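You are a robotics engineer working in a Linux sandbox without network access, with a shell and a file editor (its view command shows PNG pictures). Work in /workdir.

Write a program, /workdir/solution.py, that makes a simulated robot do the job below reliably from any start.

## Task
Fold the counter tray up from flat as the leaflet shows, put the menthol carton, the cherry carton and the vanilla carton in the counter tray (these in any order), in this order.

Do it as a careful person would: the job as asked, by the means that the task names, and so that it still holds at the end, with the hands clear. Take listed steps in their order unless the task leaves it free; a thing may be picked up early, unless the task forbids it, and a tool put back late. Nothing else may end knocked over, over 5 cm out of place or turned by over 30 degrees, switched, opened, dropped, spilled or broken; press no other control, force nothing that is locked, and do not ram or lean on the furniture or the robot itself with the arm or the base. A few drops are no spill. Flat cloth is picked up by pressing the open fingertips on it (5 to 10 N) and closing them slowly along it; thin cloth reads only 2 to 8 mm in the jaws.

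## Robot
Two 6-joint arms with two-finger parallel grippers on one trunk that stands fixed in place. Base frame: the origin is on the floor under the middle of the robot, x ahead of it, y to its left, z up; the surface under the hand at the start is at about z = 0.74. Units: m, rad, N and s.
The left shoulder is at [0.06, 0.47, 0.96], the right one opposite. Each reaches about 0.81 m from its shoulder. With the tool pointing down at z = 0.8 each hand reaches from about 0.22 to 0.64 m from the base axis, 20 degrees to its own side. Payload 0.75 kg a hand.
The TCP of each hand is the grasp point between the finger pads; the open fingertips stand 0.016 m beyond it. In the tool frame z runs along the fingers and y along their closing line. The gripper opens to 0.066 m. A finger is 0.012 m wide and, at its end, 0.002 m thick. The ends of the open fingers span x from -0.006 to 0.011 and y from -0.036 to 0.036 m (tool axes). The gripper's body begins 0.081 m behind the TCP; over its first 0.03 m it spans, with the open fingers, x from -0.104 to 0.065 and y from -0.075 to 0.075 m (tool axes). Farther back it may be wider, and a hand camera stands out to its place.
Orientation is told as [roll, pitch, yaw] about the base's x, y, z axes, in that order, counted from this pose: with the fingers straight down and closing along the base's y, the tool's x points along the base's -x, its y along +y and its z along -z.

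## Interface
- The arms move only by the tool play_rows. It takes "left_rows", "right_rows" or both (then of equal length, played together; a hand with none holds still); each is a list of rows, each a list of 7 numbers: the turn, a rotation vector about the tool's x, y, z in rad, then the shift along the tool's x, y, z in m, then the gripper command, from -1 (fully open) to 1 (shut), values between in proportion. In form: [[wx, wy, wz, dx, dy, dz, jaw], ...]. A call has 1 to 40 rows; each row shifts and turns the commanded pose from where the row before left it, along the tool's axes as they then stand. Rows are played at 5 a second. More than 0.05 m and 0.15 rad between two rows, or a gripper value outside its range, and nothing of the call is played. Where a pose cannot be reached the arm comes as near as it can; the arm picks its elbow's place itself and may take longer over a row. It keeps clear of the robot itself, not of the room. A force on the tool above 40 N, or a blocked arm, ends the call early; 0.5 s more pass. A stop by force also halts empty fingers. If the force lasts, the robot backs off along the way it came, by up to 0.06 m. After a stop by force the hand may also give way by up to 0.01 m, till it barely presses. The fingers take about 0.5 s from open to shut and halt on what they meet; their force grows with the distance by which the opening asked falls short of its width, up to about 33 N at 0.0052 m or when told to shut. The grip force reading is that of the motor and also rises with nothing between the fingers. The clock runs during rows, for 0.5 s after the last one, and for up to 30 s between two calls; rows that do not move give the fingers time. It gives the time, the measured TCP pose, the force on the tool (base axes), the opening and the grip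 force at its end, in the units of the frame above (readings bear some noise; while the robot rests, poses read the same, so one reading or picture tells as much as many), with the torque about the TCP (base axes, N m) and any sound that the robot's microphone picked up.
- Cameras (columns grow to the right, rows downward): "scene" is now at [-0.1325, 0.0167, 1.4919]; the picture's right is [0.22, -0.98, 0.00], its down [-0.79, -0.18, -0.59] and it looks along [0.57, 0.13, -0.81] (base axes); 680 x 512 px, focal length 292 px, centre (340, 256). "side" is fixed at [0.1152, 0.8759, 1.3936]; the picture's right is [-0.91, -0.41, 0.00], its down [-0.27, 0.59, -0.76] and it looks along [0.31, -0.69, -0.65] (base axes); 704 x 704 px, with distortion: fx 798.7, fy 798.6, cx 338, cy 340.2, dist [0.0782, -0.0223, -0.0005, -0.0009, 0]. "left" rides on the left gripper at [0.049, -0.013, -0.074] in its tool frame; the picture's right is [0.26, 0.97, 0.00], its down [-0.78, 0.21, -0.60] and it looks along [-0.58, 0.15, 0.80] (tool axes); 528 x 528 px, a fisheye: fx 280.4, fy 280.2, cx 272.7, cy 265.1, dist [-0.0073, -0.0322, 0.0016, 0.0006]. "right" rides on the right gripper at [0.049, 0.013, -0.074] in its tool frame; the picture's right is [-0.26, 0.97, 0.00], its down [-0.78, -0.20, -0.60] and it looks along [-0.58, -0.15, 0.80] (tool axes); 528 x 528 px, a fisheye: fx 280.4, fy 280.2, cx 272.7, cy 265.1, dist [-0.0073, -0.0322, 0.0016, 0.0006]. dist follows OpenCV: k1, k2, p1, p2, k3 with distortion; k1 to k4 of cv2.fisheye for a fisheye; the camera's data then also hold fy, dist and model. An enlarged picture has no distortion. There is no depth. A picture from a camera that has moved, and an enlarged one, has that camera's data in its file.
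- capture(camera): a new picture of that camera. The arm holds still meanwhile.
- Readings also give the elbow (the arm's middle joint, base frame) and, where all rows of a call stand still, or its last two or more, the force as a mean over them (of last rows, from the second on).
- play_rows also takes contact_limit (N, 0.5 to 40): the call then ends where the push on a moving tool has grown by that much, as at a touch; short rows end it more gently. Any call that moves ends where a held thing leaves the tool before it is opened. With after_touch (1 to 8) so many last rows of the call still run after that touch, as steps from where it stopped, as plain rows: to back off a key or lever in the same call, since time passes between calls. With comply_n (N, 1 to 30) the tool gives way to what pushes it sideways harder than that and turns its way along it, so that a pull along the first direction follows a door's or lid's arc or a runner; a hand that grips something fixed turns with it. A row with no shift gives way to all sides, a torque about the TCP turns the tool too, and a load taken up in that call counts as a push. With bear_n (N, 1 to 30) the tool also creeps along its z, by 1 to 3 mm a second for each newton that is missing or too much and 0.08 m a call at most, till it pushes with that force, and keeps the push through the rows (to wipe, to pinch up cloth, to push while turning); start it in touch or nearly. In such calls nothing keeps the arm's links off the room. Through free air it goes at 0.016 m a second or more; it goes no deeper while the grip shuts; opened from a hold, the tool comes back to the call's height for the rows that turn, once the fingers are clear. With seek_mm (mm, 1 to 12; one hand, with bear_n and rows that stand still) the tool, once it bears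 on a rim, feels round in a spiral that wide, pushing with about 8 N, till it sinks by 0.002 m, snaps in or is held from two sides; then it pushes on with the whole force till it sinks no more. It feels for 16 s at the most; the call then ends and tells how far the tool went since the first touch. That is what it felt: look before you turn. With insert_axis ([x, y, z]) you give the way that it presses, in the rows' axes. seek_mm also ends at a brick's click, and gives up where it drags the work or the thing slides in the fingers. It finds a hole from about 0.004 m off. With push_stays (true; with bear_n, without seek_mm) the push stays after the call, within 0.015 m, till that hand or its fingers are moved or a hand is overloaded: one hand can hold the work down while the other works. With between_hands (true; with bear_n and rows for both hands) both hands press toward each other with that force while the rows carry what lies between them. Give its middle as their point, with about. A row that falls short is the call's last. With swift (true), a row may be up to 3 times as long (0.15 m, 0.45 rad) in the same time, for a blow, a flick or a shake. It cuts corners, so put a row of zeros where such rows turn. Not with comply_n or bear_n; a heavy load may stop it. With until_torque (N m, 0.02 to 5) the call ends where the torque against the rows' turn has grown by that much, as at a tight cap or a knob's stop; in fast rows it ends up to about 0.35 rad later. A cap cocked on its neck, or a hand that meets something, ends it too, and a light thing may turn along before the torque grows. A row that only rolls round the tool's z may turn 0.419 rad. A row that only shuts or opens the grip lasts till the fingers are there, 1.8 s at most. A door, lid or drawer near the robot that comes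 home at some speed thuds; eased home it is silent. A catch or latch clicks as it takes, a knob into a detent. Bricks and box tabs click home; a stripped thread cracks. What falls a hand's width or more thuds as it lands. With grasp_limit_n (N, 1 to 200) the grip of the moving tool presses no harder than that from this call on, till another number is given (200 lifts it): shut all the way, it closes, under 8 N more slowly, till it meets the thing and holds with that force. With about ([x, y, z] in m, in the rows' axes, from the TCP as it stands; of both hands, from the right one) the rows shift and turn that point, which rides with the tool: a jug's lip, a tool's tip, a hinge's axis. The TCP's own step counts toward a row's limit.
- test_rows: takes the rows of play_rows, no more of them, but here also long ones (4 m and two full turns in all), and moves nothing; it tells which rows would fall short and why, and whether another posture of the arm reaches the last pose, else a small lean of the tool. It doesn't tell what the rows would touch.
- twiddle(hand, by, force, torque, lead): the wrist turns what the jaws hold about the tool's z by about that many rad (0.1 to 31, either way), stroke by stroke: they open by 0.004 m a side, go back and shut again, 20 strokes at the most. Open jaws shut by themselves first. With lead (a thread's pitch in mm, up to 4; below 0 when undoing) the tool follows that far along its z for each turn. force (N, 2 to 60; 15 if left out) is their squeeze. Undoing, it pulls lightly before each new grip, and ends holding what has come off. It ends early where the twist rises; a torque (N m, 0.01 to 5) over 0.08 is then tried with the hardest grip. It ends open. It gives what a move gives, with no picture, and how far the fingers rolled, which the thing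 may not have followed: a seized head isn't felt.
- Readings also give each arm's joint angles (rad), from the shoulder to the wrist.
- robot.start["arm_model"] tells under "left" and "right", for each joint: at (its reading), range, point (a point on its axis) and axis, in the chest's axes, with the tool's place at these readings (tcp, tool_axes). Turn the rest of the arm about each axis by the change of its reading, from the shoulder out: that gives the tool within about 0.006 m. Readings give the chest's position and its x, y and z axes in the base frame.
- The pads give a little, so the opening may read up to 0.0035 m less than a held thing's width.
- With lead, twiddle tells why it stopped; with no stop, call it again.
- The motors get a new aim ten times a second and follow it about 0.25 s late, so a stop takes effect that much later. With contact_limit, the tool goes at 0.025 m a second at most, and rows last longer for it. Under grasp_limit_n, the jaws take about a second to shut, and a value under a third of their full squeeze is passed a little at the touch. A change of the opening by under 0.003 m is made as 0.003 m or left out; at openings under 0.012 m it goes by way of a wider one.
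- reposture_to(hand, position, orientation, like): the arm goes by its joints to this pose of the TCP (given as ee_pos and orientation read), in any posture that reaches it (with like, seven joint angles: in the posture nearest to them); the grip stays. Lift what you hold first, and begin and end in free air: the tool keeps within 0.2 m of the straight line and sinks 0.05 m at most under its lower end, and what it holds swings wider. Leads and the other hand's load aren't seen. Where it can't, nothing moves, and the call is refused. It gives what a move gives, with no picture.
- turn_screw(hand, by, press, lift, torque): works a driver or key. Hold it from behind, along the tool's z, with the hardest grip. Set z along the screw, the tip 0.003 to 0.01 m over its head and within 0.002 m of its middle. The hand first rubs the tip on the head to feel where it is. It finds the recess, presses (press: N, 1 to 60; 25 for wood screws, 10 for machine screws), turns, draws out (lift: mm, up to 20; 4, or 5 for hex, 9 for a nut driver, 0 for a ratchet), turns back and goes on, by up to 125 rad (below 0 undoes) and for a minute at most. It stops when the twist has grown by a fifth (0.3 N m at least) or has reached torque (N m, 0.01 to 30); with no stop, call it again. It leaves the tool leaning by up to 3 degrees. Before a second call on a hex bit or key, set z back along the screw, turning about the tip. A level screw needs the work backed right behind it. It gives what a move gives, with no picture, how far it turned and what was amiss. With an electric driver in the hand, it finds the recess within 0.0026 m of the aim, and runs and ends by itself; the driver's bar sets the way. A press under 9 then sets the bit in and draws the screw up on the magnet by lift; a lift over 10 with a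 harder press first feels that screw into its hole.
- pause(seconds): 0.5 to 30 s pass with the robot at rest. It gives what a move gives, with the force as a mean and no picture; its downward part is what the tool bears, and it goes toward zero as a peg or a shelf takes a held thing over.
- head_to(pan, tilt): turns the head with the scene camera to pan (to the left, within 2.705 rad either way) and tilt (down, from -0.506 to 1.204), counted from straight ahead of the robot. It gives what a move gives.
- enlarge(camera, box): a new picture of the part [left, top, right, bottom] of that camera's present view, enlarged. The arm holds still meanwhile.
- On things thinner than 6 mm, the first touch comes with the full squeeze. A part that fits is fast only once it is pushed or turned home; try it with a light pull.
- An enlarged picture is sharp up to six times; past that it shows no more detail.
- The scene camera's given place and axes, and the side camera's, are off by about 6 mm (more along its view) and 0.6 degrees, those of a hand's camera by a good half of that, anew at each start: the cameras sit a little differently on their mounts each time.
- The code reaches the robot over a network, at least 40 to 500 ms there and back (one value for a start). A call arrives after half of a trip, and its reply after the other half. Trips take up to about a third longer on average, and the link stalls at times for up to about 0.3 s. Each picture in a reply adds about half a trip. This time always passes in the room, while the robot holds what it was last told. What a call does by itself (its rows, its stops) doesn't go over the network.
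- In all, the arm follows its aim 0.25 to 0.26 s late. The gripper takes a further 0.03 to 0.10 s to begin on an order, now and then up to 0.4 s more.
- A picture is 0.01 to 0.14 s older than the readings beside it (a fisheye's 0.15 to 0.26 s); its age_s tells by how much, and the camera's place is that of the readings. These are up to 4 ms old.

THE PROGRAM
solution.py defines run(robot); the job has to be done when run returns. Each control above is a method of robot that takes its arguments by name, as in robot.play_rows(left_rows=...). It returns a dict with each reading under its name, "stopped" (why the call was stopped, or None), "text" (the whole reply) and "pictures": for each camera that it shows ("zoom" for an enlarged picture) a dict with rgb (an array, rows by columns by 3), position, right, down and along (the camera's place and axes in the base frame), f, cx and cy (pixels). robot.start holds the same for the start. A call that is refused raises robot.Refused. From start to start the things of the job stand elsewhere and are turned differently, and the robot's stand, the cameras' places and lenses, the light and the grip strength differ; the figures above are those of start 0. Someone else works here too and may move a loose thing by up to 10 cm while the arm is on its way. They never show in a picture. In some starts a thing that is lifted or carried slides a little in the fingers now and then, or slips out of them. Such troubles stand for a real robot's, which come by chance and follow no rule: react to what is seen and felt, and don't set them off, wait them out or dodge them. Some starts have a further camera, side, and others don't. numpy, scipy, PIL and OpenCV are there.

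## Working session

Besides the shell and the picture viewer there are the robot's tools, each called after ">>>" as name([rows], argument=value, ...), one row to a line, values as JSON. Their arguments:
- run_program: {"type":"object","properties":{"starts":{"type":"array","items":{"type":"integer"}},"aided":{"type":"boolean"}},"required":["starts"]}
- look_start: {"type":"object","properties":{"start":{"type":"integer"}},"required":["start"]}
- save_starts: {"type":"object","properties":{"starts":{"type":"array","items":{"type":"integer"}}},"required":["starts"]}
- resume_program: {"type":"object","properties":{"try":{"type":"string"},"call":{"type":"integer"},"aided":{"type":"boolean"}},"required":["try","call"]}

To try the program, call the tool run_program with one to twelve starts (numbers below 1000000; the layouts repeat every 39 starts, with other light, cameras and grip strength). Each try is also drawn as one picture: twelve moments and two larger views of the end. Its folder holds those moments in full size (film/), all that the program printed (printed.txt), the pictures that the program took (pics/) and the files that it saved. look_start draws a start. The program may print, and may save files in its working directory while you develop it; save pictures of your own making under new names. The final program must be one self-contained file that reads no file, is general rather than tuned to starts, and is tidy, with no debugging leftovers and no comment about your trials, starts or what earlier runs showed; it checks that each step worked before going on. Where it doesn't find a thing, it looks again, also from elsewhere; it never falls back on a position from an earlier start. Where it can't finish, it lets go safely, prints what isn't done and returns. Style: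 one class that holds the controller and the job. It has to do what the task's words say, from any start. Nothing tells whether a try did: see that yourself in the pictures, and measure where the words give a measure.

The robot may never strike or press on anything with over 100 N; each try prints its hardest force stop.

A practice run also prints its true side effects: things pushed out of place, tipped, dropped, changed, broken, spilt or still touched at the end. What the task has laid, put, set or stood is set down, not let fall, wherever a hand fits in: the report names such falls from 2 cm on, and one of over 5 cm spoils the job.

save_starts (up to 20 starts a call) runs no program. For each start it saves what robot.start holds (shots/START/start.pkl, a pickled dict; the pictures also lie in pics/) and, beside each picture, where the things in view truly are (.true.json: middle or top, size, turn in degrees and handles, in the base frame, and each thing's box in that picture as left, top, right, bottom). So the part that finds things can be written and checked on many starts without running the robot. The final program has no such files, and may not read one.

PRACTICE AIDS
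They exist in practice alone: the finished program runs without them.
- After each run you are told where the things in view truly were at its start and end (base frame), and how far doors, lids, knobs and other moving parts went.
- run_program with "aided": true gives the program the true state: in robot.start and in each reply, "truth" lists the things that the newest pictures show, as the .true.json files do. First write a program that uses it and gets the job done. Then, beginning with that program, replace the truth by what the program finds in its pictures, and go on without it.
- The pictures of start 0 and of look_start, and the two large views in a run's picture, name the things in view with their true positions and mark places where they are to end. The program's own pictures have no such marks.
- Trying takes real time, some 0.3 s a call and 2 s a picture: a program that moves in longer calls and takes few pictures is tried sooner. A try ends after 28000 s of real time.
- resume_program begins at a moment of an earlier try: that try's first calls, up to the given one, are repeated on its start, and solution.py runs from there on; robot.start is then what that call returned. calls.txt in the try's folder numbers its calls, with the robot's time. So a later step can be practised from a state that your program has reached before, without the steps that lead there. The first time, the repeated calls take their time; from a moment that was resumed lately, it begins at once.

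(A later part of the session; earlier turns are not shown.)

```bash
cd /workdir; cat ops.py
```

```text
VC=0.0614; LW=0.0536
def D_(x): return np.radians(x)
def tool(b,out,a,side=0,cam=None):
    """fingers close along out; body leans outward by a deg and toward cam by side deg; D405 toward cam"""
    out=b.D(*out); cam=b.D(*cam); a=D_(a); z=-(out*np.sin(a)+Z*np.cos(a)); y=out*np.cos(a)-Z*np.sin(a)
    sy=1 if np.cross(y,z)@cam<0 else -1
    z=z*np.cos(D_(side))-cam*np.sin(D_(side))
    return frame(z,sy*y),sy
def jaws(b,h,val,n=1,**kw):
    b.arm[h].jaw=val; return b.upd(b.r.play_rows(**{h+'_rows':[[0,0,0,0,0,0,float(val)]]*n},**kw))
def press(b,h,tip,R,F,y=0.):
    a=b.arm[h]; b.go(h,tcp(tip+Z*0.009,R,y),R,step=0.012); b.go(h,tcp(tip-Z*0.002,R,y),R,step=0.004,free=False)
    a.qd=a.q.copy(); p,R=a.pose(); pt=p+R@[0.003,y,0.01575]; f=F
    for i in range(3):
        b.play({h:[(p,R,a.jaw,-Z*f*k,pt) for k in ((0.5,1) if i==0 else (1,))]},free=False); b.show('  press',[h])
        if a.F[2]>F-2: break
        f+=F-a.F[2]
    return pt,f
def wall(b,sv,h1,h2):
    s1,s2=-SG[h1],-SG[h2]; u1,u2=s1*0.065,s2*0.085; out=(0,sv,0); A=b.arm[h1]; B=b.arm[h2]
    R1,y1=tool(b,out,-2.3,0,(s1,0,0)); a2=16; sd=8; R2,y2=tool(b,out,a2,sd,(s2,0,0)); g=0.04
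    def P(v,z,g=g): return (tcp(b.W(u2,sv*v,z),R2,y2*g/2),R2,jaw_of(g))
    tip=b.W(u1,sv*0.053,0.003)
    b.play({h1:b.jto(h1,tcp(tip+Z*0.06,R1,-y1*.033),R1,-1),h2:b.jto(h2,*P(0.124,0.06))})
    b.play({h2:b.to(h2,P(0.124,0.018)[0],step=0.012)})
    pt,f=press(b,h1,tip,R1,24,-y1*.033)
    jaws(b,h1,1,2,grasp_limit_n=9); look(b,'closed')
    g1=A.gap; p,R=A.pose(); A.qd=A.q.copy(); piv=p+R@[0.003,-y1*g1/2,0.01575]
    b.play({h1:[(tcp(piv,R,-y1*g1/2),R,1,-Z*f,piv) for R in [tool(b,out,x,0,(s1,0,0))[0] for x in np.linspace(-2.3,-17,7)[1:]]]},free=False); look(b,'tilted',pic='side')
    b.mark(f'tilt{sv}'); b.tray=b.tray_now()
    b.play({h2:[P(0.123,0.012),P(0.121,0.008),P(0.115,0.008),P(0.110,0.008)]},free=False,grasp_limit_n=200); look(b,'under')
    jaws(b,h1,jaw_of(min(0.066,g1+0.004)),2,grasp_limit_n=200); look(b,'let go')
    r=0.047; p=8
    for x in (20,35,50):
        b.play({h2:[P(VC+r*np.cos(D_(y)),0.003+r*np.sin(D_(y))) for y in np.linspace(p,x,4)[1:]]},free=False); p=x; look(b,f'lift {x}')
    b.mark(f'lift{sv}')
    def C(a,rho=0.02,g=0,F=0):
        R=tool(b,out,a,sd,(s2,0,0))[0]; t=b.W(u2,sv*(VC+rho*np.sin(D_(a))),0.003+rho*np.cos(D_(a))); return (tcp(t,R),R,jaw_of(g),-Z*F,t)
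    p0=B.want()[0]; p1=C(a2)[0]
    b.play({h2:[(p0+(p1-p0)*k,R2,jaw_of(g*(1-0.5*k))) for k in (.25,.5,.75,1)]+[C(a2,g=0.012),C(a2),C(a2)]},free=False); look(b,'fork',pic='side')
    b.play({h1:b.to(h1,A.want()[0]+Z*0.09,step=0.02)+[(b.W(s1*0.2,0,0.14),R1,-1)]}); look(b,'holder off'); b.mark(f'fork{sv}')
    p=a2
    for x in (0,-15,-30,-42):
        b.play({h2:[C(y,F=6) for y in np.linspace(p,x,4)[1:]]},free=False); p=x; look(b,f'over {x}',[h2],pic='side' if x==-42 else 0)
    b.play({h2:[C(y) for y in np.linspace(p,15,10)[1:]]+[C(15,g=0.025)]*2+[C(15,r_,0.025) for r_ in (.04,.06,.08,.1)]},free=False); look(b,'done',[h2],pic='side')
    b.tray=b.tray_now(); b.mark(f'wall{sv}')
def local(b,h,apply=True):
    a=b.arm[h]
    if not hasattr(a,'off0'): a.off0=a.off.copy()
    pic=b.cap(h); c,Rc=a.cam(off=a.off0); T=Rz(b.tray[2]); dbg=[]
    c2,R2,n,med,sd=fit_flat(pic,b.loc(c),T.T@Rc,dbg=dbg); cv2.imwrite(f'fit{b.n}.png',dbg[0])
    p,R=fk(h,a.q+a.off0)[:2]; W=T@R2@Rc.T; w=logR(W); d=b.W(*c2)+W@(p-c)-p
    print('local',h,n,round(med,2),'d',np.round(d*1e3,1),'w',np.round(np.degrees(w),2),'sd',np.round(sd*1e3,1))
    if not apply or n<40: return
    J=jac(h,a.q+a.off0); S=np.diag([1,1,1,.1,.1,.1]); A=S@J
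    a.off=a.off0+np.linalg.solve(A.T@A+1e-5*np.eye(6),A.T@S@np.array([0,0,d[2],w[0],w[1],0]))
    c,Rc=a.cam(); yaw=logR(Rc@R2.T)[2]; b.tray=np.r_[(c-Rz(yaw)@c2)[:2],yaw]
def hold(b,h,pt,Rs,y,f,jaw,**kw):
    return b.play({h:[(tcp(pt,R,y),R,jaw,-Z*f,pt) for R in Rs]},free=False,**kw)
def pinch(b,h,u,sv,vin,th0,steps,first=False,P=22,low=0.055,far=False):
    a=b.arm[h]; out=(0,sv,0); T=lambda th:tool(b,out,-th,0,(SG[h],0,0))[0]; sy=tool(b,out,0,0,(SG[h],0,0))[1]; yi=-sy*0.033
    tip=lambda z:b.W(u,sv*vin,0.003+z)
    if far: b.play({h:b.jto(h,tcp(tip(0.06),T(th0),yi),T(th0),-1)})
    if first: b.go(h,tcp(tip(0.025),T(th0),yi),T(th0),-1,step=0.012); local(b,h)
    pt,f=press(b,h,tip(0),T(th0),P,yi)
    N0=steps[0][1]; jaws(b,h,1,2,grasp_limit_n=N0); look(b,'closed',[h])
    t0=th0; ok=True
    for th,N in steps:
        yi=-sy*(a.gap/2+0.002); p,R=a.pose(); pt=p+R@[0.003,yi,0.01575] if th==steps[0][0] or low<0.05 else pt
        hold(b,h,pt,[T(x) for x in np.linspace(t0,th,4)[1:]],yi,f,1,**({'grasp_limit_n':N} if N!=N0 else {})); t0=th; N0=N; look(b,f'tilt {th}',[h])
        if a.gap<low: ok=False; break
    if ok: b.zoom_at('side',b.W(u,sv*0.06,0.03),0.15)
    p,R=a.pose(); a.qd=a.q.copy(); j=jaw_of(min(a.gap+0.004,0.066))
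    b.play({h:[(p+Z*0.002,R,j),(p+Z*0.004,R,j),(p+Z*0.004,R,-1),(p+Z*0.004,R,-1)]+lin((p+Z*0.004,R),(p+Z*0.05,T(0)),-1,astep=0.08)},grasp_limit_n=200,free=False); look(b,'up',[h])
    return ok
def feas(h,path,m=0.06):
    for p,R,*_ in path:
        q=ik(h,p,R)
        if q is None or (q>QHI-m).any() or (q<QLO+m).any() or q[4]<0.15: return False
    return True
def sidelean(h,fun,opts=(0,5,10,15,20,25,30,35,40)):
    for s in opts:
        if feas(h,fun(s)): print('side lean',h,s); return s
    raise Stop('no lean '+h)
def holder(b,h,u,v,P,y=(0,1,0),a=0,smin=0):
    inw=(SG[h],0,0); T=lambda s:tool(b,y,a,-s,inw)[0]
    s=sidelean(h,lambda s:[(tcp(b.W(u,v,z),T(s)),T(s)) for z in (0,0.05)],range(smin,41,5)); R=T(s)
    b.play({h:b.jto(h,tcp(b.W(u,v,0.06),R),R,0.98)})
    pt,f=press(b,h,b.W(u,v,0.003),R,P); p,R=b.arm[h].want()
    return lambda F=np.zeros(3):(p,R,0.98,-Z*f+F,pt)
def e2(b,u,v,z): return b.W(u,v,z)
def nearwall(b,hp,hh,u,uh,top=55):
    a=b.arm[hp]; out=(0,1,0); inw=(SG[hp],0,0); g=0.04; sy=tool(b,out,0,0,inw)[1]; T=lambda al,s=0:tool(b,out,al,-s,inw)[0]; LE=0.1764
    dirv=lambda x:b.D(0,np.cos(D_(x)),np.sin(D_(x))); jw=jaw_of(g); U=b.D(0.3*(uh-u)/0.19,0,0)
    b.play({hp:b.jto(hp,tcp(b.W(u,0.121,0.06),T(10),sy*g/2),T(10),jw)})
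    b.go(hp,tcp(b.W(u,0.121,0.025),T(10),sy*g/2),step=0.012); local(b,hp)
    H=holder(b,hh,uh,-0.078,21,a=-5,smin=10)
    b.go(hp,tcp(b.W(u,0.120,0.008),T(10),sy*g/2),step=0.012); b.go(hp,tcp(b.W(u,0.120,-0.002),T(10),sy*g/2),step=0.004,free=False); look(b,'beside')
    a.qd=a.q.copy(); p0,R=a.pose(); z0=b.loc(p0+R@[0.003,sy*g/2,0.01575])[2]; C=b.W(u,-VC,z0+0.0003)
    def fold(psi,chi,s,F=0,gap=0.,jaw=1):
        R=T(90-chi,s); t=b.W(u,-VC,z0+0.0015)+dirv(psi)*2*VC+dirv(chi)*0.017; return (tcp(t,R,sy*gap/2),R,jaw,-Z*F,t)
    S=sidelean(hp,lambda s:[fold(0,133,s),fold(0,75,s),fold(45,50,s)])
    def P(psi,r,N,Tn,al=10,d=0,s=0):
        R=T(al,s); e=C+dirv(psi)*r; t=e+R[:,2]*d; return (tcp(t,R,sy*(g/2+0.096*d)),R,jw,-N*dirv(psi)+Tn*dirv(psi+90)+N*U,e)
    N=9; V=b.D(0,1,0)-U; g0=a.gap
    b.play({hp:[P(0,LE+.003,0,-1),P(0,LE,0,-2),P(0,LE-.001,N/2,-2),P(0,LE-.002,N,-3)],hh:[H(),H(),H(V*N/4),H(V*N/2)]},free=False); look(b,'push')
    while a.gap-g0<0.0015 and N<12:
        N+=1.5; b.play({hp:[P(0,LE-.002,N,-3)],hh:[H(V*N/2)]},free=False); look(b,f'push {N}')
    I=np.interp; p=0
    for x in (0.01,8,16,19,22,25,28,32,12):
        xs=np.linspace(p,x,int(abs(x-p)/2.5)+2)[1:]
        b.play({hp:[P(y,LE-0.002,N,min(2.5,y*.2) if x>p else 0) for y in xs],hh:[H(V*N/2)]},free=False); p=x; look(b,f'lift {x}'); tipzoom(b,hp,sy*g/2,35)
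        if b.thing('counter tray')['tilt']<x/3-1: raise Stop('slipped')
    b.play({hp:[P(10,LE,0,0),P(10,LE+.005,0,0),P(10,LE+.007,0,0)],hh:[H(V*N/4),H()]},free=False); look(b,'rest'); b.mark('rest')
    b.play({hp:[P(7,LE+.005,0,0,15,.004),P(7,LE+.004,0,0,20,.01),P(7,LE,0,0,20,.01)]},free=False); look(b,'under',pic='side'); p=7
    def L(x): n=I(x,[7,10,30,40],[0,4,4,0]); return P(x,LE-0.002*n/4,n,2.5,I(x,[7,15,45],[20,20,40]),I(x,[7,20,45],[.01,.012,.037]),I(x,[0,15,45],[0,0,S]))
    for x in (25,45):
        xs=np.linspace(p,x,int((x-p)/2.5)+2)[1:]
        b.play({hp:[L(y) for y in xs],hh:[H()]},free=False); p=x; look(b,f'lift {x}',pic='side' if x in(45,) else 0)
        if b.thing('counter tray')['tilt']<x/2: raise Stop('slipped')
    b.mark('lifted')
    b.play({hp:[(tcp(fold(45,47,S)[4],T(43,S),sy*(x/2-0.0015)),T(43,S),jaw_of(x)) for x in (0.03,0.02,0.012,0.005)]+[fold(45,47,S)]*3},free=False); look(b,'fork')
    b.play({hp:[fold(x,x+2,S) for x in np.linspace(45,top,5)[1:]]+[fold(x,x+2,S) for x in np.linspace(top,35,5)[1:]]},free=False); look(b,'top',pic='side')
    B=b.arm[hh]; p,R=B.want(); b.play({hh:[(p+Z*0.002,R,0.98)]+lin((p,R),(p+Z*0.04+b.D(0,-0.015,0),R),0.98,0.012)},free=False); b.go(hh,b.W(-SG[hh]*0.2,-0.06,0.2)); look(b,'holder off')
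    p=(35,37)
    for x in ((20,55),(0,75),(0,95),(0,115),(0,133)):
        b.play({hp:[fold(*y,S,I(y[1],[50,130],[2,9])) for y in np.linspace(p,x,6)[1:]]},free=False); p=x; look(b,f'fold {x}',[hp],pic='side' if x[1] in(75,133) else 0)
    b.play({hp:[fold(0,y,S,2) for y in np.linspace(133,70,12)[1:]]+[fold(0,70,S,jaw=jaw_of(0.024))]*2},free=False)
    b.go(hp,a.want()[0]+dirv(70)*0.06,step=0.015); look(b,'done',[hp],pic='side')
def farwall(b,h,u):
    a=b.arm[h]; out=(0,-1,0); inw=(SG[h],0,0); T=lambda th:tool(b,out,-th,0,inw)[0]; sy=tool(b,out,0,0,inw)[1]; yi=-sy*0.033
    tip=lambda z,v=0.053:b.W(u,-v,0.003+z)
    b.play({h:b.jto(h,tcp(tip(0.08),T(0),yi),T(0),-1)})
    pt,f=press(b,h,tip(0),T(0),20,yi)
    jaws(b,h,1,2,grasp_limit_n=11); look(b,'closed',[h])
    t0=0; p,R=a.pose(); pt=p+R@[0.003,-sy*a.gap/2,0.01575]
    for th in (14,28,42):
        hold(b,h,pt,[T(x) for x in np.linspace(t0,th,5)[1:]],-sy*(a.gap/2-0.001),f,1); t0=th; look(b,f'tilt {th}',[h],pic='side' if th==42 else 0)
    hold(b,h,pt,[T(x) for x in np.linspace(t0,15,6)[1:]],-sy*a.gap/2,f,1); look(b,'back',[h])
    hold(b,h,pt,[T(15)]*2+[T(x) for x in (10,5,0)],yi,f*0.6,-1,grasp_limit_n=200); look(b,'open',[h]); b.mark('far1')
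    p,R=a.pose(); pt=p+R@[0.003,yi,0.01575]
    for gs in ((.056,.05,.044,.038),(.032,.026,.02),(.014,.008,.003,0)):
        b.play({h:[(tcp(pt+b.D(0,-1,0)*np.interp(g,[0,.056],[.006,0])+Z*np.interp(g,[0,.02],[.004,0]),T(0),-sy*g/2),T(0),jaw_of(g),-Z*f*0.6,pt) for g in gs]},free=False); look(b,'close',[h])
    b.zoom_at('side',b.W(u,0,0.03),0.2)
    p,R=a.pose(); t=b.loc(p+R@[0.003,0,0.01575]); rho=t[2]-0.003; c=b.W(t[0],t[1],0.003)
    def fold(th,F,jaw=1): t=c+rho*(Z*np.cos(D_(th))+b.D(0,1,0)*np.sin(D_(th))); return (tcp(t,T(th)),T(th),jaw,-Z*F,t)
    t0=0
    for th in (20,39):
        b.play({h:[fold(x,7) for x in np.linspace(t0,th,5)[1:]]},free=False); t0=th; look(b,f'over {th}',[h],pic='side' if th==39 else 0)
    b.play({h:[fold(x,2) for x in np.linspace(t0,-5,9)[1:]]+[fold(-5,0,jaw_of(0.04))]*2},free=False)
    b.go(h,a.want()[0]+Z*0.07,step=0.015); look(b,'done',[h],pic='side')
def park(b,h): b.play({h:b.jto(h,np.array([0.36,-SG[h]*0.27,0.95]),R0)})
def ang(b,n): return b.thing('counter tray '+n)['now']
EAR=np.array([(0,51.6),(31.5,49.6),(56.5,35.9),(56.5,6.9),(52.9,3.2),(0,3)])/1000
def inside(X,gap=0.):
    """depth of tool-frame points inside the shut fingers"""
    d=0.01575-X[...,2]; y=np.abs(X[...,1])-gap/2
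    return np.min([d,0.008+0.204*d-X[...,0],X[...,0]+0.0018+0.352*d,0.0021+0.422*d-y],0)
def earpts(b,su,sv,phi,eps):
    w=np.array([0,sv*np.cos(phi),np.sin(phi)]); n=np.array([0,-sv*np.sin(phi),np.cos(phi)]); U=np.array([su,0,0.])
    e=U*np.cos(eps)+n*np.sin(eps); m=n*np.cos(eps)-U*np.sin(eps); O=np.array([su*0.11245,sv*VC,0.0015])-m*0.0015
    return (lambda s,h:b.W(0,0,0)+(O+np.multiply.outer(s,e)+np.multiply.outer(h,w))@Rz(b.tray[2]).T),b.D(*m)
def ear(b,h,su,sv,phi,R,top=128):
    S,Hh=np.meshgrid(np.linspace(0,0.0565,30),np.linspace(0,1,25)); Hh=0.003+Hh*(np.interp(S,EAR[:3,0],EAR[:3,1])-0.003)
    def P(eps,back=0):
        f,m=earpts(b,su,sv,D_(phi),D_(eps)); X=f(S.ravel(),Hh.ravel()); c=f(0.04,0.03); m=unit(m*[1,1,0])
        for t in np.arange(0,0.04,0.0005):
            if inside((X-tcp(c-m*t,R))@R).max()<0: break
        return (tcp(c-m*(t+back),R),R,0.98)
    p=P(0,0.012)[0]
    b.play({h:b.jto(h,p+Z*0.05,R,0.98)}); b.go(h,p,step=0.015)
    x0=0
    for x in (45,90,top):
        b.play({h:[P(y) for y in np.linspace(x0,x,6)]},free=False); x0=x; look(b,f'ear {x}',[h],pic='side' if x==top else 0)
    b.play({h:[P(y) for y in np.linspace(top,60,6)[1:]]+[P(60,0.004)]+[(P(60,0.004)[0]+Z*z,R,0.98) for z in (.015,.035,.05)]},free=False); look(b,'ear done',[h])
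def holdfloor(b,h,u,lean=20,P=20):
    R=tool(b,(-SG[h],0,0),lean,0,(0,-1,0))[0]
    b.play({h:b.jto(h,tcp(b.W(u,0,0.09),R),R,0.98)})
    pt,f=press(b,h,b.W(u,0,0.003),R,P); p,R=b.arm[h].want()
    return lambda F=np.zeros(3):(p,R,0.98,-Z*f+F,pt)
def flaplift(b,h,su,H,hh):
    a=b.arm[h]; out=(su,0,0); cam=(0,-1,0); g=0.04; sy=tool(b,out,0,0,cam)[1]; T=lambda al:tool(b,out,al,0,cam)[0]; jw=jaw_of(g); LE=0.1101
    dirv=lambda x:b.D(su*np.cos(D_(x)),0,np.sin(D_(x)))
    b.play({h:b.jto(h,tcp(b.W(su*0.232,0,0.09),T(10),sy*g/2),T(10),jw)})
    b.go(h,tcp(b.W(su*0.232,0,0.01),T(10),sy*g/2),step=0.012); b.go(h,tcp(b.W(su*0.231,0,-0.002),T(10),sy*g/2),step=0.004,free=False); look(b,'beside',[h])
    a.qd=a.q.copy(); p0,R=a.pose(); z0=b.loc(p0+R@[0.003,sy*g/2,0.01575])[2]; C=b.W(su*0.1159,0,z0+0.0003)
    def P(psi,r,N,Tn,al=10,d=0):
        R=T(al); e=C+dirv(psi)*r; t=e+R[:,2]*d; return (tcp(t,R,sy*(g/2+0.096*d)),R,jw,-N*dirv(psi)+Tn*dirv(psi+90),e)
    N=6; V=dirv(0); g0=a.gap
    b.play({h:[P(0,LE+.003,0,-1),P(0,LE,0,-2),P(0,LE-.001,N/2,-2),P(0,LE-.002,N,-3)],hh:[H(),H(),H(V*N/4),H(V*N/2)]},free=False); look(b,'push',[h]); p=0
    for x in (15,32,14):
        b.play({h:[P(y,LE-0.002,N,min(1.5,y*.2)) for y in np.linspace(p,x,7)[1:]],hh:[H(V*N/2)]},free=False); p=x; look(b,f'lift {x}',[h])
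    b.play({h:[P(12,LE,0,0),P(12,LE+.005,0,0),P(12,LE+.007,0,0)],hh:[H(V*N/4),H()]},free=False); look(b,'rest',[h])
    b.play({h:[P(8,LE+.006,0,0,15,.004),P(8,LE+.005,0,0,22,.01),P(8,LE,0,0,22,.01)]},free=False); look(b,'under',[h]); p=8
    I=np.interp
    for x in (35,60,85,100):
        b.play({h:[P(y,LE-0.002,I(y,[8,12,35,50],[0,3,3,0]),1.5,I(y,[8,50,85],[22,22,5]),I(y,[8,50],[.01,.02])) for y in np.linspace(p,x,7)[1:]]},free=False); p=x; look(b,f'lift {x}',[h],pic='side' if x in(60,100) else 0)
    b.play({h:[P(y,LE+0.001,0,0,I(y,[8,50,85],[22,22,5]),0.02) for y in np.linspace(p,45,7)[1:]]},free=False); b.go(h,a.want()[0]+dirv(60)*0.05); look(b,'let go',[h],pic='side')
def off(b,h,z=0.09):
    a=b.arm[h]; p,R=a.want(); b.play({h:[(p+Z*0.002,R,a.jaw)]+lin((p,R),(p+Z*z,R),a.jaw,0.015)},free=False)
def span(b,P1,P2,cam,F=0,w=0.002):
    """tips on P1 and P2"""
    y=unit(P1-P2); x=unit(np.cross(y,Z)); z=np.cross(x,y); z=z*-np.sign(z[2]); R=frame(z,y)
    if R[:,0]@cam>0: R=frame(z,-y)
    c=(P1+P2)/2; return (tcp(c,R),R,jaw_of(np.linalg.norm(P1-P2)-2*w),-Z*F,c)
def holdears(b,h,su,phi=60,eps=64,F=12,du=0):
    s,hh=0.05,0.0395; q=s*np.sin(D_(eps)); u=su*(0.11245+s*np.cos(D_(eps)))+du; cam=b.D(su,0,0)
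    C=lambda sv,ph:b.W(u,sv*(VC+hh*np.cos(D_(ph))-q*np.sin(D_(ph))),0.003+hh*np.sin(D_(ph))+q*np.cos(D_(ph)))
    def one(ph,tilt,dz=0,F=0): P1=C(1,ph)+Z*dz; return span(b,P1,P1+0.07*b.D(0,-np.cos(D_(tilt)),np.sin(D_(tilt))),cam,F)
    w=one(phi,12,0.03); b.play({h:b.jto(h,*w[:3])}); b.play({h:[one(phi,12,z) for z in (.02,.012,.006)]}); b.cap(h)
    b.play({h:[one(phi,12,0.002)]+[one(x,t,0,2) for x,t in zip(np.linspace(phi,80,6),np.linspace(12,15,6))]},free=False); look(b,'one',[h],pic='side'); b.cap(h)
    b.play({h:[one(80,11,0,3)]+[span(b,C(1,x),C(-1,y),cam,f) for x,y,f in zip(np.linspace(80,92,8),np.linspace(phi,92,8),np.linspace(3,F,8))]},free=False); look(b,'two',[h],pic='side'); b.cap(h)
def roll(b,h,su):
    a=b.arm[h]; out=(su,0,0); cam=(0,-1,0); sy=tool(b,out,0,0,cam)[1]; T=lambda al:tool(b,out,al,0,cam)[0]; I=np.interp
    dirv=lambda x:b.D(su*np.cos(D_(x)),0,np.sin(D_(x)))
    def chain(be,bend,r): return b.W(su*0.1159,0,0.0015)+dirv(be)*0.053+dirv(be+bend/2)*0.0067+dirv(be+bend)*r+dirv(be+bend-90)*0.0015
    def P(t,al,g,F=np.zeros(3)): R=T(al); return (tcp(t,R,-sy*(g/2+0.001)),R,jaw_of(g),F,t)
    g=0.05; w=P(chain(30,0,0.035)+dirv(0)*0.01,35,g)
    b.play({h:b.jto(h,w[0]+Z*0.05+dirv(0)*0.02,*w[1:3])}); b.play({h:b.to(h,w[0],step=0.015)})
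    b.play({h:[P(chain(x,0,0.035),35,g) for x in np.linspace(30,90,8)]},free=False); look(b,'up',[h],pic='side'); p=0
    for x in (30,60,90,115):
        b.play({h:[P(chain(90,y,0.035),I(y,[0,90,115],[35,30,15]),g,3*dirv(180+y)) for y in np.linspace(p,x,5)[1:]]},free=False); p=x; look(b,f'roll {x}',[h],pic='side' if x in (60,115) else 0)
    b.mark('rolled')
    for x in (140,160,180):
        b.play({h:[P(chain(90,y,0.035),I(y,[115,150],[15,0]),max(0.007,su*(0.1175*su-b.loc(chain(90,y,0.035))[0])+I(y,[115,140,180],[.008,.002,0])),3*dirv(180+y)*(y<150)) for y in np.linspace(p,x,5)[1:]]},free=False); p=x; look(b,f'roll {x}',[h],pic='side' if x in (160,) else 0)
    jaws(b,h,1,3); look(b,'pinch',[h],pic='side'); b.mark('pinched')
    jaws(b,h,jaw_of(0.03),3); look(b,'open',[h]); off(b,h)
def crease(b,h,hh,sv,n=3,top=150):
    s=-SG[h]; a=b.arm[h]; u=s*0.02
    Rh=tool(b,(0,-sv,0),5,25,(-s,0,0))[0]; R=tool(b,(0,1,0),0,25,(s,0,0))[0]
    def P(ph,r=0.042,F=0):
        d=b.D(0,sv*np.cos(D_(ph)),np.sin(D_(ph))); n=b.D(0,-sv*np.sin(D_(ph)),np.cos(D_(ph))); t=b.W(u,sv*VC,0.0015)+d*r-n*0.003
        return (tcp(t,R),R,0.98,n*F,t)
    w=P(45,0.048)
    b.play({h:b.jto(h,w[0]+Z*0.05+b.D(s*0.04,0,0),R,0.98)})
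    b.play({hh:b.jto(hh,tcp(b.W(-s*0.03,-sv*0.03,0.09),Rh),Rh,0.98)})
    pt,f=press(b,hh,b.W(-s*0.03,-sv*0.03,0.003),Rh,22)
    b.go(h,w[0],step=0.015); p=45
    for top in (top,60)*n:
        b.play({h:[P(x,0.042,np.interp(x,[65,125],[0,7])*(top>p)) for x in np.linspace(p,top,int(abs(top-p)/10)+2)[1:]]},free=False); p=top; look(b,f'to {top}',[h])
    b.go(h,a.want()[0]+Z*0.06+b.D(s*0.04,0,0),step=0.015); off(b,hh)
def need(ok,why):
    if not ok: raise Stop(why)
def holdwall(b,h,u,sv=1,lean=20,al0=0):
    s=-SG[h]; a=b.arm[h]; T=lambda al:tool(b,(0,sv,0),al,-lean,(-s,0,0))[0]; j=jaw_of(0.045)
    def H(F=0,tilt=0,al=0,jaw=1,P=np.zeros(3)):
        Q=rv(b.D(sv*D_(tilt),0,0)); t=b.W(u,-sv*VC,0)+Q@b.D(0,sv*(2*VC+0.0185*np.sin(D_(al))),0.0015+0.0185*np.cos(D_(al))); R=T(al-tilt); return (tcp(t,R),R,jaw,-Z*F+P,t)
    b.play({h:b.jto(h,tcp(b.W(u,sv*0.072,0.09),T(al0)),T(al0),j)}); b.go(h,H(0,0,al0)[0]+Z*0.002,step=0.015)
    b.play({h:[H(0,0,al0,jaw_of(g)) for g in (.035,.025,.015,.005,0,0,0)]},free=False); look(b,'wall held',[h])
    return H
def flapup(b,h,su,H,hh):
    a=b.arm[h]; out=(su,0,0); cam=(0,-1,0); g=0.04; sy=tool(b,out,0,0,cam)[1]; T=lambda al:tool(b,out,al,0,cam)[0]; jw=jaw_of(g); I=np.interp
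    def P(t,al,F=np.zeros(3)): return (tcp(t,T(al),sy*g/2),T(al),jw,F,t)
    b.play({hh:[H(0,x) for x in (0,4,8,12,15)]},free=False); look(b,'tilted',[hh],pic='side')
    b.play({h:b.jto(h,*P(b.W(su*0.245,0.015,0.07),38)[:3])}); b.go(h,P(b.W(su*0.24,0.015,0.006),38)[0],step=0.015); b.go(h,P(b.W(su*0.216,0.015,0.006),38)[0],step=0.01); look(b,'under',[h],pic='side')
    dirv=lambda x:b.D(su*np.cos(D_(x)),0,np.sin(D_(x)))
    def A(x): return P(b.W(su*0.1175,I(x,[10,50],[.015,0]),0)+dirv(x)*I(x,[3,12,40,70],[.098,.095,.088,.08]),I(x,[3,45,90],[38,38,8]),1.5*dirv(x+90))
    b.play({h:[A(x) for x in (4,5,6,7,8,8)],hh:[H(f,x,al) for f,x,al in ((0,12,1),(0,8,2),(0,4,3),(2,0,3),(8,0,3),(13,0,3))]},free=False); look(b,'down',pic='side'); p=8
    for x in (35,65,92):
        b.play({h:[A(y) for y in np.linspace(p,x,6)[1:]]},free=False); p=x; look(b,f'lift {x}',[h],pic='side' if x>60 else 0); need(ang(b,('right' if su>0 else 'left')+' outer wall')>x/3,'flap slipped')
    b.play({h:[A(y) for y in np.linspace(p,30,8)[1:]]},free=False); b.go(h,a.want()[0]+dirv(45)*0.05); look(b,'let go',[h],pic='side')
def crease2(b,h,hh,sv,n=2,top=146,F=22,r=0.048):
    s=-SG[h]; a=b.arm[h]; u=s*0.02
    Rh=tool(b,(0,-sv,0),0,25,(-s,0,0))[0]; R=tool(b,(0,1,0),0,25,(s,0,0))[0]
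    def P(ph,r=r,F=0):
        d=b.D(0,sv*np.cos(D_(ph)),np.sin(D_(ph))); n=b.D(0,-sv*np.sin(D_(ph)),np.cos(D_(ph))); t=b.W(u,sv*VC,0.0015)+d*r-n*0.003
        return (tcp(t,R),R,0.98,n*min(F,7)-Z*max(F-7,0),t)
    w=P(50,0.048)
    b.play({h:b.jto(h,w[0]+Z*0.05+b.D(s*0.04,0,0),R,0.98)})
    b.play({hh:b.jto(hh,tcp(b.W(-s*0.03,-sv*0.02,0.09),Rh),Rh,0.98)})
    pt,f=press(b,hh,b.W(-s*0.03,-sv*0.02,0.003),Rh,22)
    b.go(h,w[0],step=0.015)
    for k in range(n):
        b.play({h:[P(x,r-0.003*(x<135),np.interp(x,[65,125,135,top],[0,7,7,F])) for x in np.r_[np.linspace(60,130,8),np.linspace(134,top,4)]]},free=False); look(b,f'to {top}',[h],pic='side' if k==0 else 0)
        if k==n-1: b.upd(b.r.pause(seconds=5)); look(b,'wait',[h])
        b.play({h:[P(x,r-0.003) for x in (top,135,125,110,100,94,88,82,76,65)]},free=False); look(b,'back',[h]); F+=3
    b.go(h,a.want()[0]+Z*0.06+b.D(s*0.04,0,0),step=0.015); off(b,hh); look(b,'off',[])
def earpinch(b,h,su,sv,n=3):
    a=b.arm[h]; R,sy=tool(b,(0,sv,0),4,12,(su,0,0)); g=0.056
    def P(u,v,g,z=0.025): return (tcp(b.W(su*u,sv*v,z),R,-sy*g/2),R,jaw_of(g))
    w=P(0.15,0.03,g); b.play({h:b.jto(h,w[0]+Z*0.06,R,w[2])}); b.go(h,w[0],step=0.015)
    for k in range(n):
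        b.play({h:[P(u,0.03,g) for u in (0.135,0.125,0.115,0.105,0.097,0.092)]},free=False); look(b,'pushed',[h])
        b.play({h:[P(0.092,v,x) for v,x in ((.032,.045),(.034,.034),(.037,.028),(.04,.024),(.043,0),(.044,0),(.044,0))]},free=False); look(b,'pinched',[h],pic='side' if k==0 else 0)
        b.play({h:[P(0.092,v,x) for v,x in ((.04,.026),(.035,.035),(.03,.05))]+[P(u,0.03,g) for u in (0.1,0.108,0.116,0.124,0.132,0.14)]},free=False); look(b,'back',[h])
    off(b,h,0.06)
def recal(b):
    for h,o,m in (('left',[-0.93,-0.19,0.08,1.72,0.66,-2.57],[5.44,-1.07,-8.17,-0.75,1.95,-3.4]),('right',[0.82,-0.08,0.12,-1.6,-1.88,1.66],[-0.87,-1.49,0.29,0.32,-4.19,-2.13])):
        b.arm[h].off=np.radians(o); b.arm[h].mx=np.array(m)*1e-3
def where(b):
    pic=b.zoom_at('scene',b.W(0,0,0.02),0.27); b.tray=b.tray_now()+[0.0022,0.0005,0.015]; print('WHERE',b.angles())
def ear2(b,h,su,sv,gaps=(0.024,0.02),e0=-75):
    a=b.arm[h]; R,sy=tool(b,(0,sv,0),0,12,(su,0,0)); g=0.056; z=0.027
    def P(u,v,g): return (tcp(b.W(su*u,sv*v,z),R,-sy*g/2),R,jaw_of(g))
    def A(e,r=0.036): return P(0.11245+r*np.cos(D_(e)),VC-r*np.sin(D_(e)),g)
    def C(x): return P(0.095,0.0635-x,x)
    w=A(e0); b.play({h:b.jto(h,w[0]+Z*0.06,R,w[2])}); b.go(h,w[0],step=0.015)
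    b.play({h:[A(e) for e in np.linspace(e0,120,14)]},free=False); look(b,'swept',[h],pic='side')
    for x in gaps:
        b.play({h:[C(y) for y in np.r_[0.045,0.036,np.linspace(0.03,x,3),x,x]]},free=False); look(b,'pinched',[h],pic='side')
        b.play({h:[C(0.03),C(0.036)]+[A(e) for e in (120,105,90,75,60,45)]},free=False); look(b,'back',[h])
        if x!=gaps[-1]: b.play({h:[A(e) for e in np.linspace(45,120,6)]},free=False)
    off(b,h,0.06)
def prop(b,h,u,sv,F=18):
    s=-SG[h]; T=lambda al:tool(b,(0,sv,0),al,22,(s,0,0))[0]; a=b.arm[h]
    b.play({h:b.jto(h,tcp(b.W(u,sv*0.03,0.085),T(0)),T(0),0.98)})
    pt,f=press(b,h,b.W(u,sv*0.03,0.003),T(0),F)
    return lambda al,P=np.zeros(3):(tcp(pt,T(al)),T(al),0.98,-Z*f+P,pt)
def ear3(b,h,hh,su,sv,gaps=(0.024,0.02),e0=-72):
    H=prop(b,hh,su*0.0,sv); b.play({hh:[H(x) for x in (4,8,11)]},free=False); b.tray=b.tray_now()+[0.0022,0.0005,0.015]; look(b,'prop',[hh])
    a=b.arm[h]; R,sy=tool(b,(0,sv,0),0,12,(su,0,0)); g=0.056; z=0.027
    def P(u,v,g): return (tcp(b.W(su*u,sv*v,z),R,-sy*g/2),R,jaw_of(g))
    def A(e,r=0.036): return P(0.11245+r*np.cos(D_(e)),VC+0.006-r*np.sin(D_(e)),g)
    def C(x,vo=0.067): return P(0.095,vo-x,x)
    w=A(e0); b.play({h:b.jto(h,w[0]+Z*0.06,R,w[2])}); b.go(h,w[0],step=0.015)
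    b.play({h:[A(e) for e in np.linspace(e0,120,14)]},free=False); look(b,'swept',[h]); b.zoom_at('scene',b.W(su*0.09,sv*0.04,0.03),0.1)
    need(b.thing('counter tray')['tilt']<1,'jam')
    for x in gaps:
        b.play({h:[C(y) for y in np.r_[0.045,0.036,np.linspace(0.03,x,3),x,x]]},free=False); look(b,'pinched',[h]); b.zoom_at('scene',b.W(su*0.09,sv*0.04,0.03),0.1)
        b.play({h:[C(0.03),C(0.036)]+[A(e) for e in (120,105,90,75,60,45)]},free=False); look(b,'back',[h])
        if x!=gaps[-1]: b.play({h:[A(e) for e in np.linspace(45,120,6)]},free=False)
    off(b,h,0.06); b.play({hh:[H(x) for x in (6,0)]},free=False); off(b,hh); look(b,'off',[])

def sync(b,h):
    a=b.arm[h]; p,R=fk(h,a.qc)[:2]; q0=a.q.copy()
    b.upd(b.r.reposture_to(hand=h,position=p.tolist(),orientation=R2rpy(R).tolist(),like=np.insert(a.qc,2,0).tolist())); print('sync',h,np.round((a.q-q0)*1e3))
def nudge(b,h,u,sv,to=0.5):
    H=holdwall(b,h,u,sv,al0=6); b.play({h:[H(5,0,x) for x in np.linspace(6,to,4)]},free=False); look(b,'in',[h])
    b.play({h:[H(2,0,to,jaw_of(x)) for x in (0.004,.01,.02,.03,.045)]},free=False); off(b,h); look(b,'free',[h])

def now(b): b.tray=b.tray_now()+[0.0022,0.0005,0.015]
def roll2(b,h,su,stage=0):
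    a=b.arm[h]; out=(su,0,0); cam=(0,-1,0); sy=tool(b,out,0,0,cam)[1]; T=lambda al:tool(b,out,al,0,cam)[0]; I=np.interp
    dirv=lambda x:b.D(su*np.cos(D_(x)),0,np.sin(D_(x)))
    def chain(be,bend,r): t=min(max(bend-13,bend/2),90); return b.W(su*0.1159,0,0.0015)+dirv(be)*0.053+dirv(be+t)*0.0067+dirv(be+bend)*r+dirv(be+bend-90)*0.0015
    def P(t,al,g,F=np.zeros(3)): R=T(al); return (tcp(t,R,-sy*(g/2+0.001)),R,jaw_of(g),F,t)
    g=0.05
    if stage==0:
        w=P(chain(30,0,0.035)+dirv(0)*0.01,35,g)
        b.play({h:b.jto(h,w[0]+Z*0.05+dirv(0)*0.02,*w[1:3])}); b.play({h:b.to(h,w[0],step=0.015)})
        b.play({h:[P(chain(x,0,0.033),35,g) for x in np.linspace(30,90,8)]},free=False); look(b,'up',[h]); p=0
        for x in (60,80,100,120):
            b.play({h:[P(chain(90,y,0.033),I(y,[0,90,120],[35,30,15]),g,3*dirv(180+y)) for y in np.linspace(p,x,7 if p==0 else 4)[1:]]},free=False); p=x; look(b,f'roll {x}',[h])
        b.mark('rolled')
    p=120
    for x in (135,150,160,170,180):
        b.play({h:[P(chain(90,y,I(y,[120,180],[.033,.04])),I(y,[120,150],[15,0]),max(0.007,su*(0.1175*su-b.loc(chain(90,y,I(y,[120,180],[.033,.04])))[0])+I(y,[120,140,180],[.008,.002,0])),3*dirv(180+y)*(y<150)) for y in np.linspace(p,x,4)[1:]]},free=False); p=x; look(b,f'roll {x}',[h])
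    jaws(b,h,1,3); look(b,'pinch',[h],pic='side'); b.mark('pinched')
    jaws(b,h,jaw_of(0.03),3); look(b,'open',[h]); off(b,h)
def floorhold(b,h,u,P=22,v=0,lean=25):
    R=tool(b,(0,1,0),0,lean,(-SG[h],0,0))[0]
    b.play({h:b.jto(h,tcp(b.W(u,v,0.09),R),R,0.98)})
    pt,f=press(b,h,b.W(u,v,0.003),R,P); p,R=b.arm[h].want()
    return lambda F=np.zeros(3):(p,R,0.98,-Z*f+F,pt)
def roll3(b,h,su,H,hh,stage=0):
    a=b.arm[h]; out=(su,0,0); cam=(0,-1,0); sy=tool(b,out,0,0,cam)[1]; T=lambda al:tool(b,out,al,0,cam)[0]; I=np.interp; U=b.D(su,0,0)
    dirv=lambda x:b.D(su*np.cos(D_(x)),0,np.sin(D_(x)))
    def chain(be,bend,r): t=min(max(bend-13,bend/2),100); return b.W(su*0.1159,0,0.0015)+dirv(be)*0.053+dirv(be+t)*0.0067+dirv(be+bend)*r+dirv(be+bend-90)*0.0015
    def P(t,al,g,F=np.zeros(3)): R=T(al); return (tcp(t,R,-sy*(g/2+0.001)),R,jaw_of(g),F,t)
    g=0.06
    if stage==0:
        w=P(chain(30,0,0.035)+dirv(0)*0.01,35,g)
        b.play({h:b.jto(h,w[0]+Z*0.05+dirv(0)*0.02,*w[1:3])}); b.play({h:b.to(h,w[0],step=0.015)})
        b.play({h:[P(chain(x,0,0.033),35,g) for x in np.linspace(30,90,8)]},free=False); look(b,'up',[h]); p=0
        for x in (60,120,140,158):
            b.play({h:[P(chain(90,y,I(y,[90,150],[.033,.045])),I(y,[0,90,120,150],[35,30,15,5]),g,3*dirv(180+y)) for y in np.linspace(p,x,7 if p<100 else 4)[1:]]},free=False); p=x; look(b,f'roll {x}',[h])
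        b.mark('rolled')
    t0=chain(90,158,0.045)
    for k in range(1,9):
        N=min(3+3.5*k,16); t=t0+U*0.0022*k+Z*0.0012*k
        b.play({h:[P(t,I(k,[0,6],[5,2]),g,U*N+Z*N*0.55)]*2,hh:[H(-U*N*0.8)]},free=False); look(b,f'push {k}')
    b.zoom_at('side',b.W(su*0.1,0,0.03),0.12); b.mark('pushed')
    p,R=a.pose(); a.qd=a.q.copy(); t=p+R@[0.003,-sy*(g/2+0.001),0.01575]
    b.play({h:[P(t,2,g,U*N) for N in (12,8,4,2)],hh:[H(-U*N*0.8) for N in (12,8,4,2)]},free=False); look(b,'eased',[h])
    b.play({h:[P(t-U*d,2,g) for d in (0.002,0.005,0.01)],hh:[H()]},free=False); look(b,'back',[h])
def ridge(b,h,su):
    a=b.arm[h]; R=tool(b,(0,1,0),0,0,(su,0,0))[0]; t=lambda z:b.W(su*0.110,0,z)
    b.play({h:b.jto(h,tcp(t(0.1),R),R,jaw_of(0.02))}); b.go(h,tcp(t(0.066),R),step=0.012); b.go(h,tcp(t(0.056),R),step=0.004,free=False); look(b,'ridge',[h])
    a.qd=a.q.copy(); p,R=a.pose()
    for f in (8,14,20,26):
        b.play({h:[(p,R,a.jaw,-Z*f,t(0.056))]*2},free=False); look(b,f'ridge {f}',[h])
    b.zoom_at('scene',b.W(su*0.1,0,0.03),0.1); off(b,h,0.05); look(b,'off',[h])
```

```bash
cd /workdir; cat vis0.py mk.py patch_log.py mont.py lastrun.sh; for i in 44 45 46 47 48 49; do echo "# e$i"; cat e$i.py; done
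```

```text
import cv2
from scipy import ndimage as ndi
def cam_of(pic):
    return np.array(pic['position'],float), Rot.from_matrix(np.column_stack([pic['right'],pic['down'],pic['along']])).as_matrix()
def proj(pic,X):
    """camera-frame points to pixels"""
    f=pic['f']; fy=pic.get('fy',f); m=pic.get('model')
    if m=='fisheye':
        r=np.hypot(X[:,0],X[:,1])+1e-12; th=np.arctan2(r,X[:,2]); k=pic['dist']; t2=th*th
        s=th*(1+t2*(k[0]+t2*(k[1]+t2*(k[2]+t2*k[3]))))/r
        x,y=X[:,0]*s,X[:,1]*s
    else:
        x,y=X[:,0]/X[:,2],X[:,1]/X[:,2]
        if m=='radial':
            k=pic['dist']; r2=x*x+y*y; s=1+k[0]*r2+k[1]*r2*r2+k[4]*r2**3
            x,y=x*s+2*k[2]*x*y+k[3]*(r2+2*x*x),y*s+k[2]*(r2+2*y*y)+2*k[3]*x*y
    return np.column_stack([pic['cx']+f*x,pic['cy']+fy*y])
QUAD=np.array([(0,115),(112.45,115),(112.45,113),(144,111),(168.9,97.3),(168.9,68.3),(168.9,59.3),(226,56.3),(226,0)])/1000
SLOT=np.array([(106.2,19.8),(106.2,45.4),(110.8,45.4),(110.8,19.8),(106.2,19.8)])/1000
def outline(step=0.004):
    P=[];N=[]
    for poly,sg in ((QUAD,1),(SLOT,-1)):
        for a,b in zip(poly[:-1],poly[1:]):
            L=np.linalg.norm(b-a); n=int(L/step)
            d=(b-a)/L
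            for k in range(n):
                p=a+(b-a)*(k+0.5)/n
                if p[0]>0.225 and 0.018<p[1]<0.047: continue
                for su in(1,-1):
                    for sv in(1,-1):
                        P.append([su*p[0],sv*p[1],0.003]); N.append([-su*d[1]*sg,sv*d[0]*sg,0])
    return np.array(P),np.array(N)
def samp(im,uv): return ndi.map_coordinates(im,[uv[...,1],uv[...,0]],order=1,mode='constant',cval=np.nan)
def fit_flat(pic,c,Rc,ranges=(30,20,12,8,5,4,3,3),dbg=None):
    """camera pose (c,Rc) in the tray frame"""
    rgb=pic['rgb'].astype('f4'); T=cv2.GaussianBlur(rgb[...,1]-rgb[...,0],(0,0),0.8); L=cv2.GaussianBlur(rgb.mean(2),(0,0),0.8)
    P,N=outline()
    lvl=np.percentile(T[T>15],50) if (T>15).sum()>100 else 30; tab=np.percentile(L,80)
    for rg in ranges:
        X=(P-c)@Rc; uv=proj(pic,X); tn=np.cross(N,[0,0,1]); t=proj(pic,(P+tn*1e-3-c)@Rc)-uv; t/=np.linalg.norm(t,axis=1)[:,None]
        n=np.column_stack([t[:,1],-t[:,0]]); n*=np.sign(((proj(pic,(P+N*1e-3-c)@Rc)-uv)*n).sum(1))[:,None]
        s=np.arange(-rg-4,rg+4.1,0.5); S=uv[:,None]+s[None,:,None]*n[:,None]
        a=samp(T,S); l=samp(L,S)
        g=np.nan_to_num(a[:,6:-10]-a[:,10:-6]); ok=(a[:,:-16]>0.5*lvl)&(np.maximum(l[:,16:],l[:,13:-3])>0.6*tab)
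        g=g*ok; ss=s[8:-8]
        k=np.argmax(g*(1-0.3*np.abs(ss)/rg),1); i=np.arange(len(k)); good=(g[i,k]>0.35*lvl)&(k>0)&(k<len(ss)-1)&(X[:,2]>0.25*np.linalg.norm(X,axis=1))
        km=np.clip(k,2,len(ss)-3); ww=np.stack([g[i,km+d] for d in range(-2,3)],1); ww=np.maximum(ww-0.6*ww.max(1,keepdims=True),0)+1e-9
        off=ss[km]+0.5*(ww*np.arange(-2,3)).sum(1)/ww.sum(1)
        tgt=uv+off[:,None]*n
        for it in range(3):
            res=lambda d:((proj(pic,(P[good]-c-d[:3])@(rv(d[3:])@Rc))-tgt[good])*n[good]).sum(1)
            r=res(np.zeros(6)); J=np.column_stack([(res(np.eye(6)[j]*1e-5)-r)/1e-5 for j in range(6)])
            sc=max(0.5,rg/5); w=1/(1+(r/sc)**2)
            H=J.T@(J*w[:,None])/sc**2+np.diag([1/0.01**2]*3+[1/0.05**2]*3)
            d=-np.linalg.solve(H,J.T@(w*r)/sc**2); c=c+d[:3]; Rc=rv(d[3:])@Rc
    if dbg is not None:
        im=pic['rgb'][...,::-1].copy()
        for p,g_ in zip(proj(pic,(P-c)@Rc),good): cv2.circle(im,tuple(np.round(p).astype(int).tolist()),1,(0,0,255) if g_ else (255,0,0),-1)
        dbg.append(im)
    return c,Rc,int((np.abs(r)<1.2).sum()),float(np.median(np.abs(r))),np.sqrt(np.diag(np.linalg.inv(H)))
import sys,base64,pickle,glob
# mk.py exp.py [run-prefix tag]
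src=''.join(open(f).read() for f in ('patch_log.py','lib0.py','kin.py','vis0.py','ctl.py','ops.py',sys.argv[1]))
st='None'
if len(sys.argv)>2:
    d=glob.glob(f'runs/{sys.argv[2]}*')[0]; raw=open(f'{d}/state_{sys.argv[3]}.pkl','rb').read(); print(d,'call',pickle.loads(raw)['n'])
    st=f'pickle.loads(__import__("base64").b64decode({base64.b64encode(raw)!r}))'
open('solution.py','w').write(src+f'\nSTATE={st}\n')
_LOG=open('log.txt','w')
_print=print
def print(*a): _print(*a,file=_LOG,flush=True)
import sys,cv2,numpy as np,glob
# usage: mont.py dir pattern cols scale [indices]
d,pat,cols,sc=sys.argv[1],sys.argv[2],int(sys.argv[3]),float(sys.argv[4])
import re
fs=sorted([f for f in glob.glob(d+'/pics/*.png') if re.search(pat,f.split('/')[-1])],key=lambda f:int(f.split('/')[-1].split('_')[0]))
if len(sys.argv)>5: fs=[fs[int(i)] for i in sys.argv[5].split(',')]
ims=[]
for f in fs:
    im=cv2.imread(f); im=(255*(im/255.)**0.8).astype('u1'); im=cv2.resize(im,None,fx=sc,fy=sc,interpolation=cv2.INTER_AREA)
    cv2.putText(im,f.split('/')[-1][:-4],(3,14),0,0.5,(0,0,255),1); ims.append(im)
H=max(i.shape[0] for i in ims); W=max(i.shape[1] for i in ims)
ims=[cv2.copyMakeBorder(i,0,H-i.shape[0],0,W-i.shape[1],0) for i in ims]
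while len(ims)%cols: ims.append(np.zeros_like(ims[0]))
cv2.imwrite('/workdir/v/a.png',np.vstack([np.hstack(ims[i:i+cols]) for i in range(0,len(ims),cols)]))
print(len(fs))
#!/bin/bash
ls -d /workdir/runs/* | tail -${1:-1}
# e44
def job(b):
    recal(b); park(b,'left'); park(b,'right'); where(b)
    ear3(b,'left','right',1,1); b.mark('ear1'); ear3(b,'left','right',1,-1,(0.018,0.014)); b.mark('ears'); park(b,'left'); park(b,'right'); where(b)
# e45
def job(b):
    recal(b); park(b,'left'); park(b,'right'); where(b)
    ear3(b,'left','right',1,1,(0.012,)); ear3(b,'left','right',1,-1,(0.012,)); park(b,'left'); park(b,'right'); sync(b,'left'); sync(b,'right'); where(b); b.mark('ears')
    nudge(b,'right',-0.03,-1); b.tray=b.tray_now()+[0.0022,0.0005,0.015]
    H=holdwall(b,'right',-0.03,1,al0=6); b.tray=b.tray_now()+[0.0022,0.0005,0.015]; flapup(b,'left',1,H,'right'); 
    b.play({'right':[H(12,0,x) for x in (0,-3)]},free=False); b.tray=b.tray_now()+[0.0022,0.0005,0.015]; b.mark('flap')
    roll(b,'left',1); park(b,'left'); where(b)
# e46
def job(b):
    h='left'; su=1; a=b.arm[h]; out=(su,0,0); cam=(0,-1,0); sy=tool(b,out,0,0,cam)[1]; T=lambda al:tool(b,out,al,0,cam)[0]; I=np.interp
    dirv=lambda x:b.D(su*np.cos(D_(x)),0,np.sin(D_(x)))
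    def chain(be,bend,r): return b.W(su*0.1159,0,0.0015)+dirv(be)*0.053+dirv(be+bend/2)*0.0067+dirv(be+bend)*r+dirv(be+bend-90)*0.0015
    def P(t,al,g,F=np.zeros(3)): R=T(al); return (tcp(t,R,-sy*(g/2+0.001)),R,jaw_of(g),F,t)
    p=115
    for x in (140,160,170,180):
        b.play({h:[P(chain(90,y,0.035),I(y,[115,150],[15,0]),max(0.007,su*(0.1175*su-b.loc(chain(90,y,0.035))[0])+I(y,[115,140,180],[.008,.002,0])),3*dirv(180+y)*(y<150)) for y in np.linspace(p,x,5)[1:]]},free=False); p=x; look(b,f'roll {x}',[h])
    jaws(b,h,1,3); look(b,'pinch',[h],pic='side'); b.mark('pinched')
    jaws(b,h,jaw_of(0.03),3); look(b,'open',[h]); off(b,h); park(b,'left'); where(b)
# e47
def job(b):
    b.cap('side'); nudge(b,'right',-0.03,-1); now(b)
    H=holdwall(b,'right',-0.03,1,al0=6); now(b); flapup(b,'left',1,H,'right'); 
    b.play({'right':[H(12,0,x) for x in (2,1.5)]},free=False); now(b); b.mark('flap')
    roll2(b,'left',1); park(b,'left'); where(b)
# e48
def job(b):
    b.cap('side'); r=b.arm['right']; p,R=r.want(); b.play({'right':[(p,R,jaw_of(x)) for x in (0.004,.01,.02,.03,.045)]},free=False); off(b,'right'); now(b)
    H=floorhold(b,'right',-0.01); now(b); look(b,'held',[]); roll3(b,'left',1,H,'right'); off(b,'left'); park(b,'left'); where(b)
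# e49
def job(b):
    b.cap('side'); h='left'; a=b.arm[h]; p,R=a.pose(); a.qd=a.q.copy(); U=b.D(1,0,0); B=b.arm['right']; q,Q=B.want()
    b.play({h:[(p,R,a.jaw,U*N,p) for N in (12,8,4,2)]+[(p-U*d,R,a.jaw) for d in (.002,.005,.01)],'right':[(q,Q,B.jaw,-Z*20-U*N*0.8,q) for N in (12,8,4,2,0)]},free=False); off(b,h); off(b,'right'); park(b,'right'); now(b); b.mark('shut')
    ridge(b,h,1); park(b,h); where(b); b.mark('end1')
```

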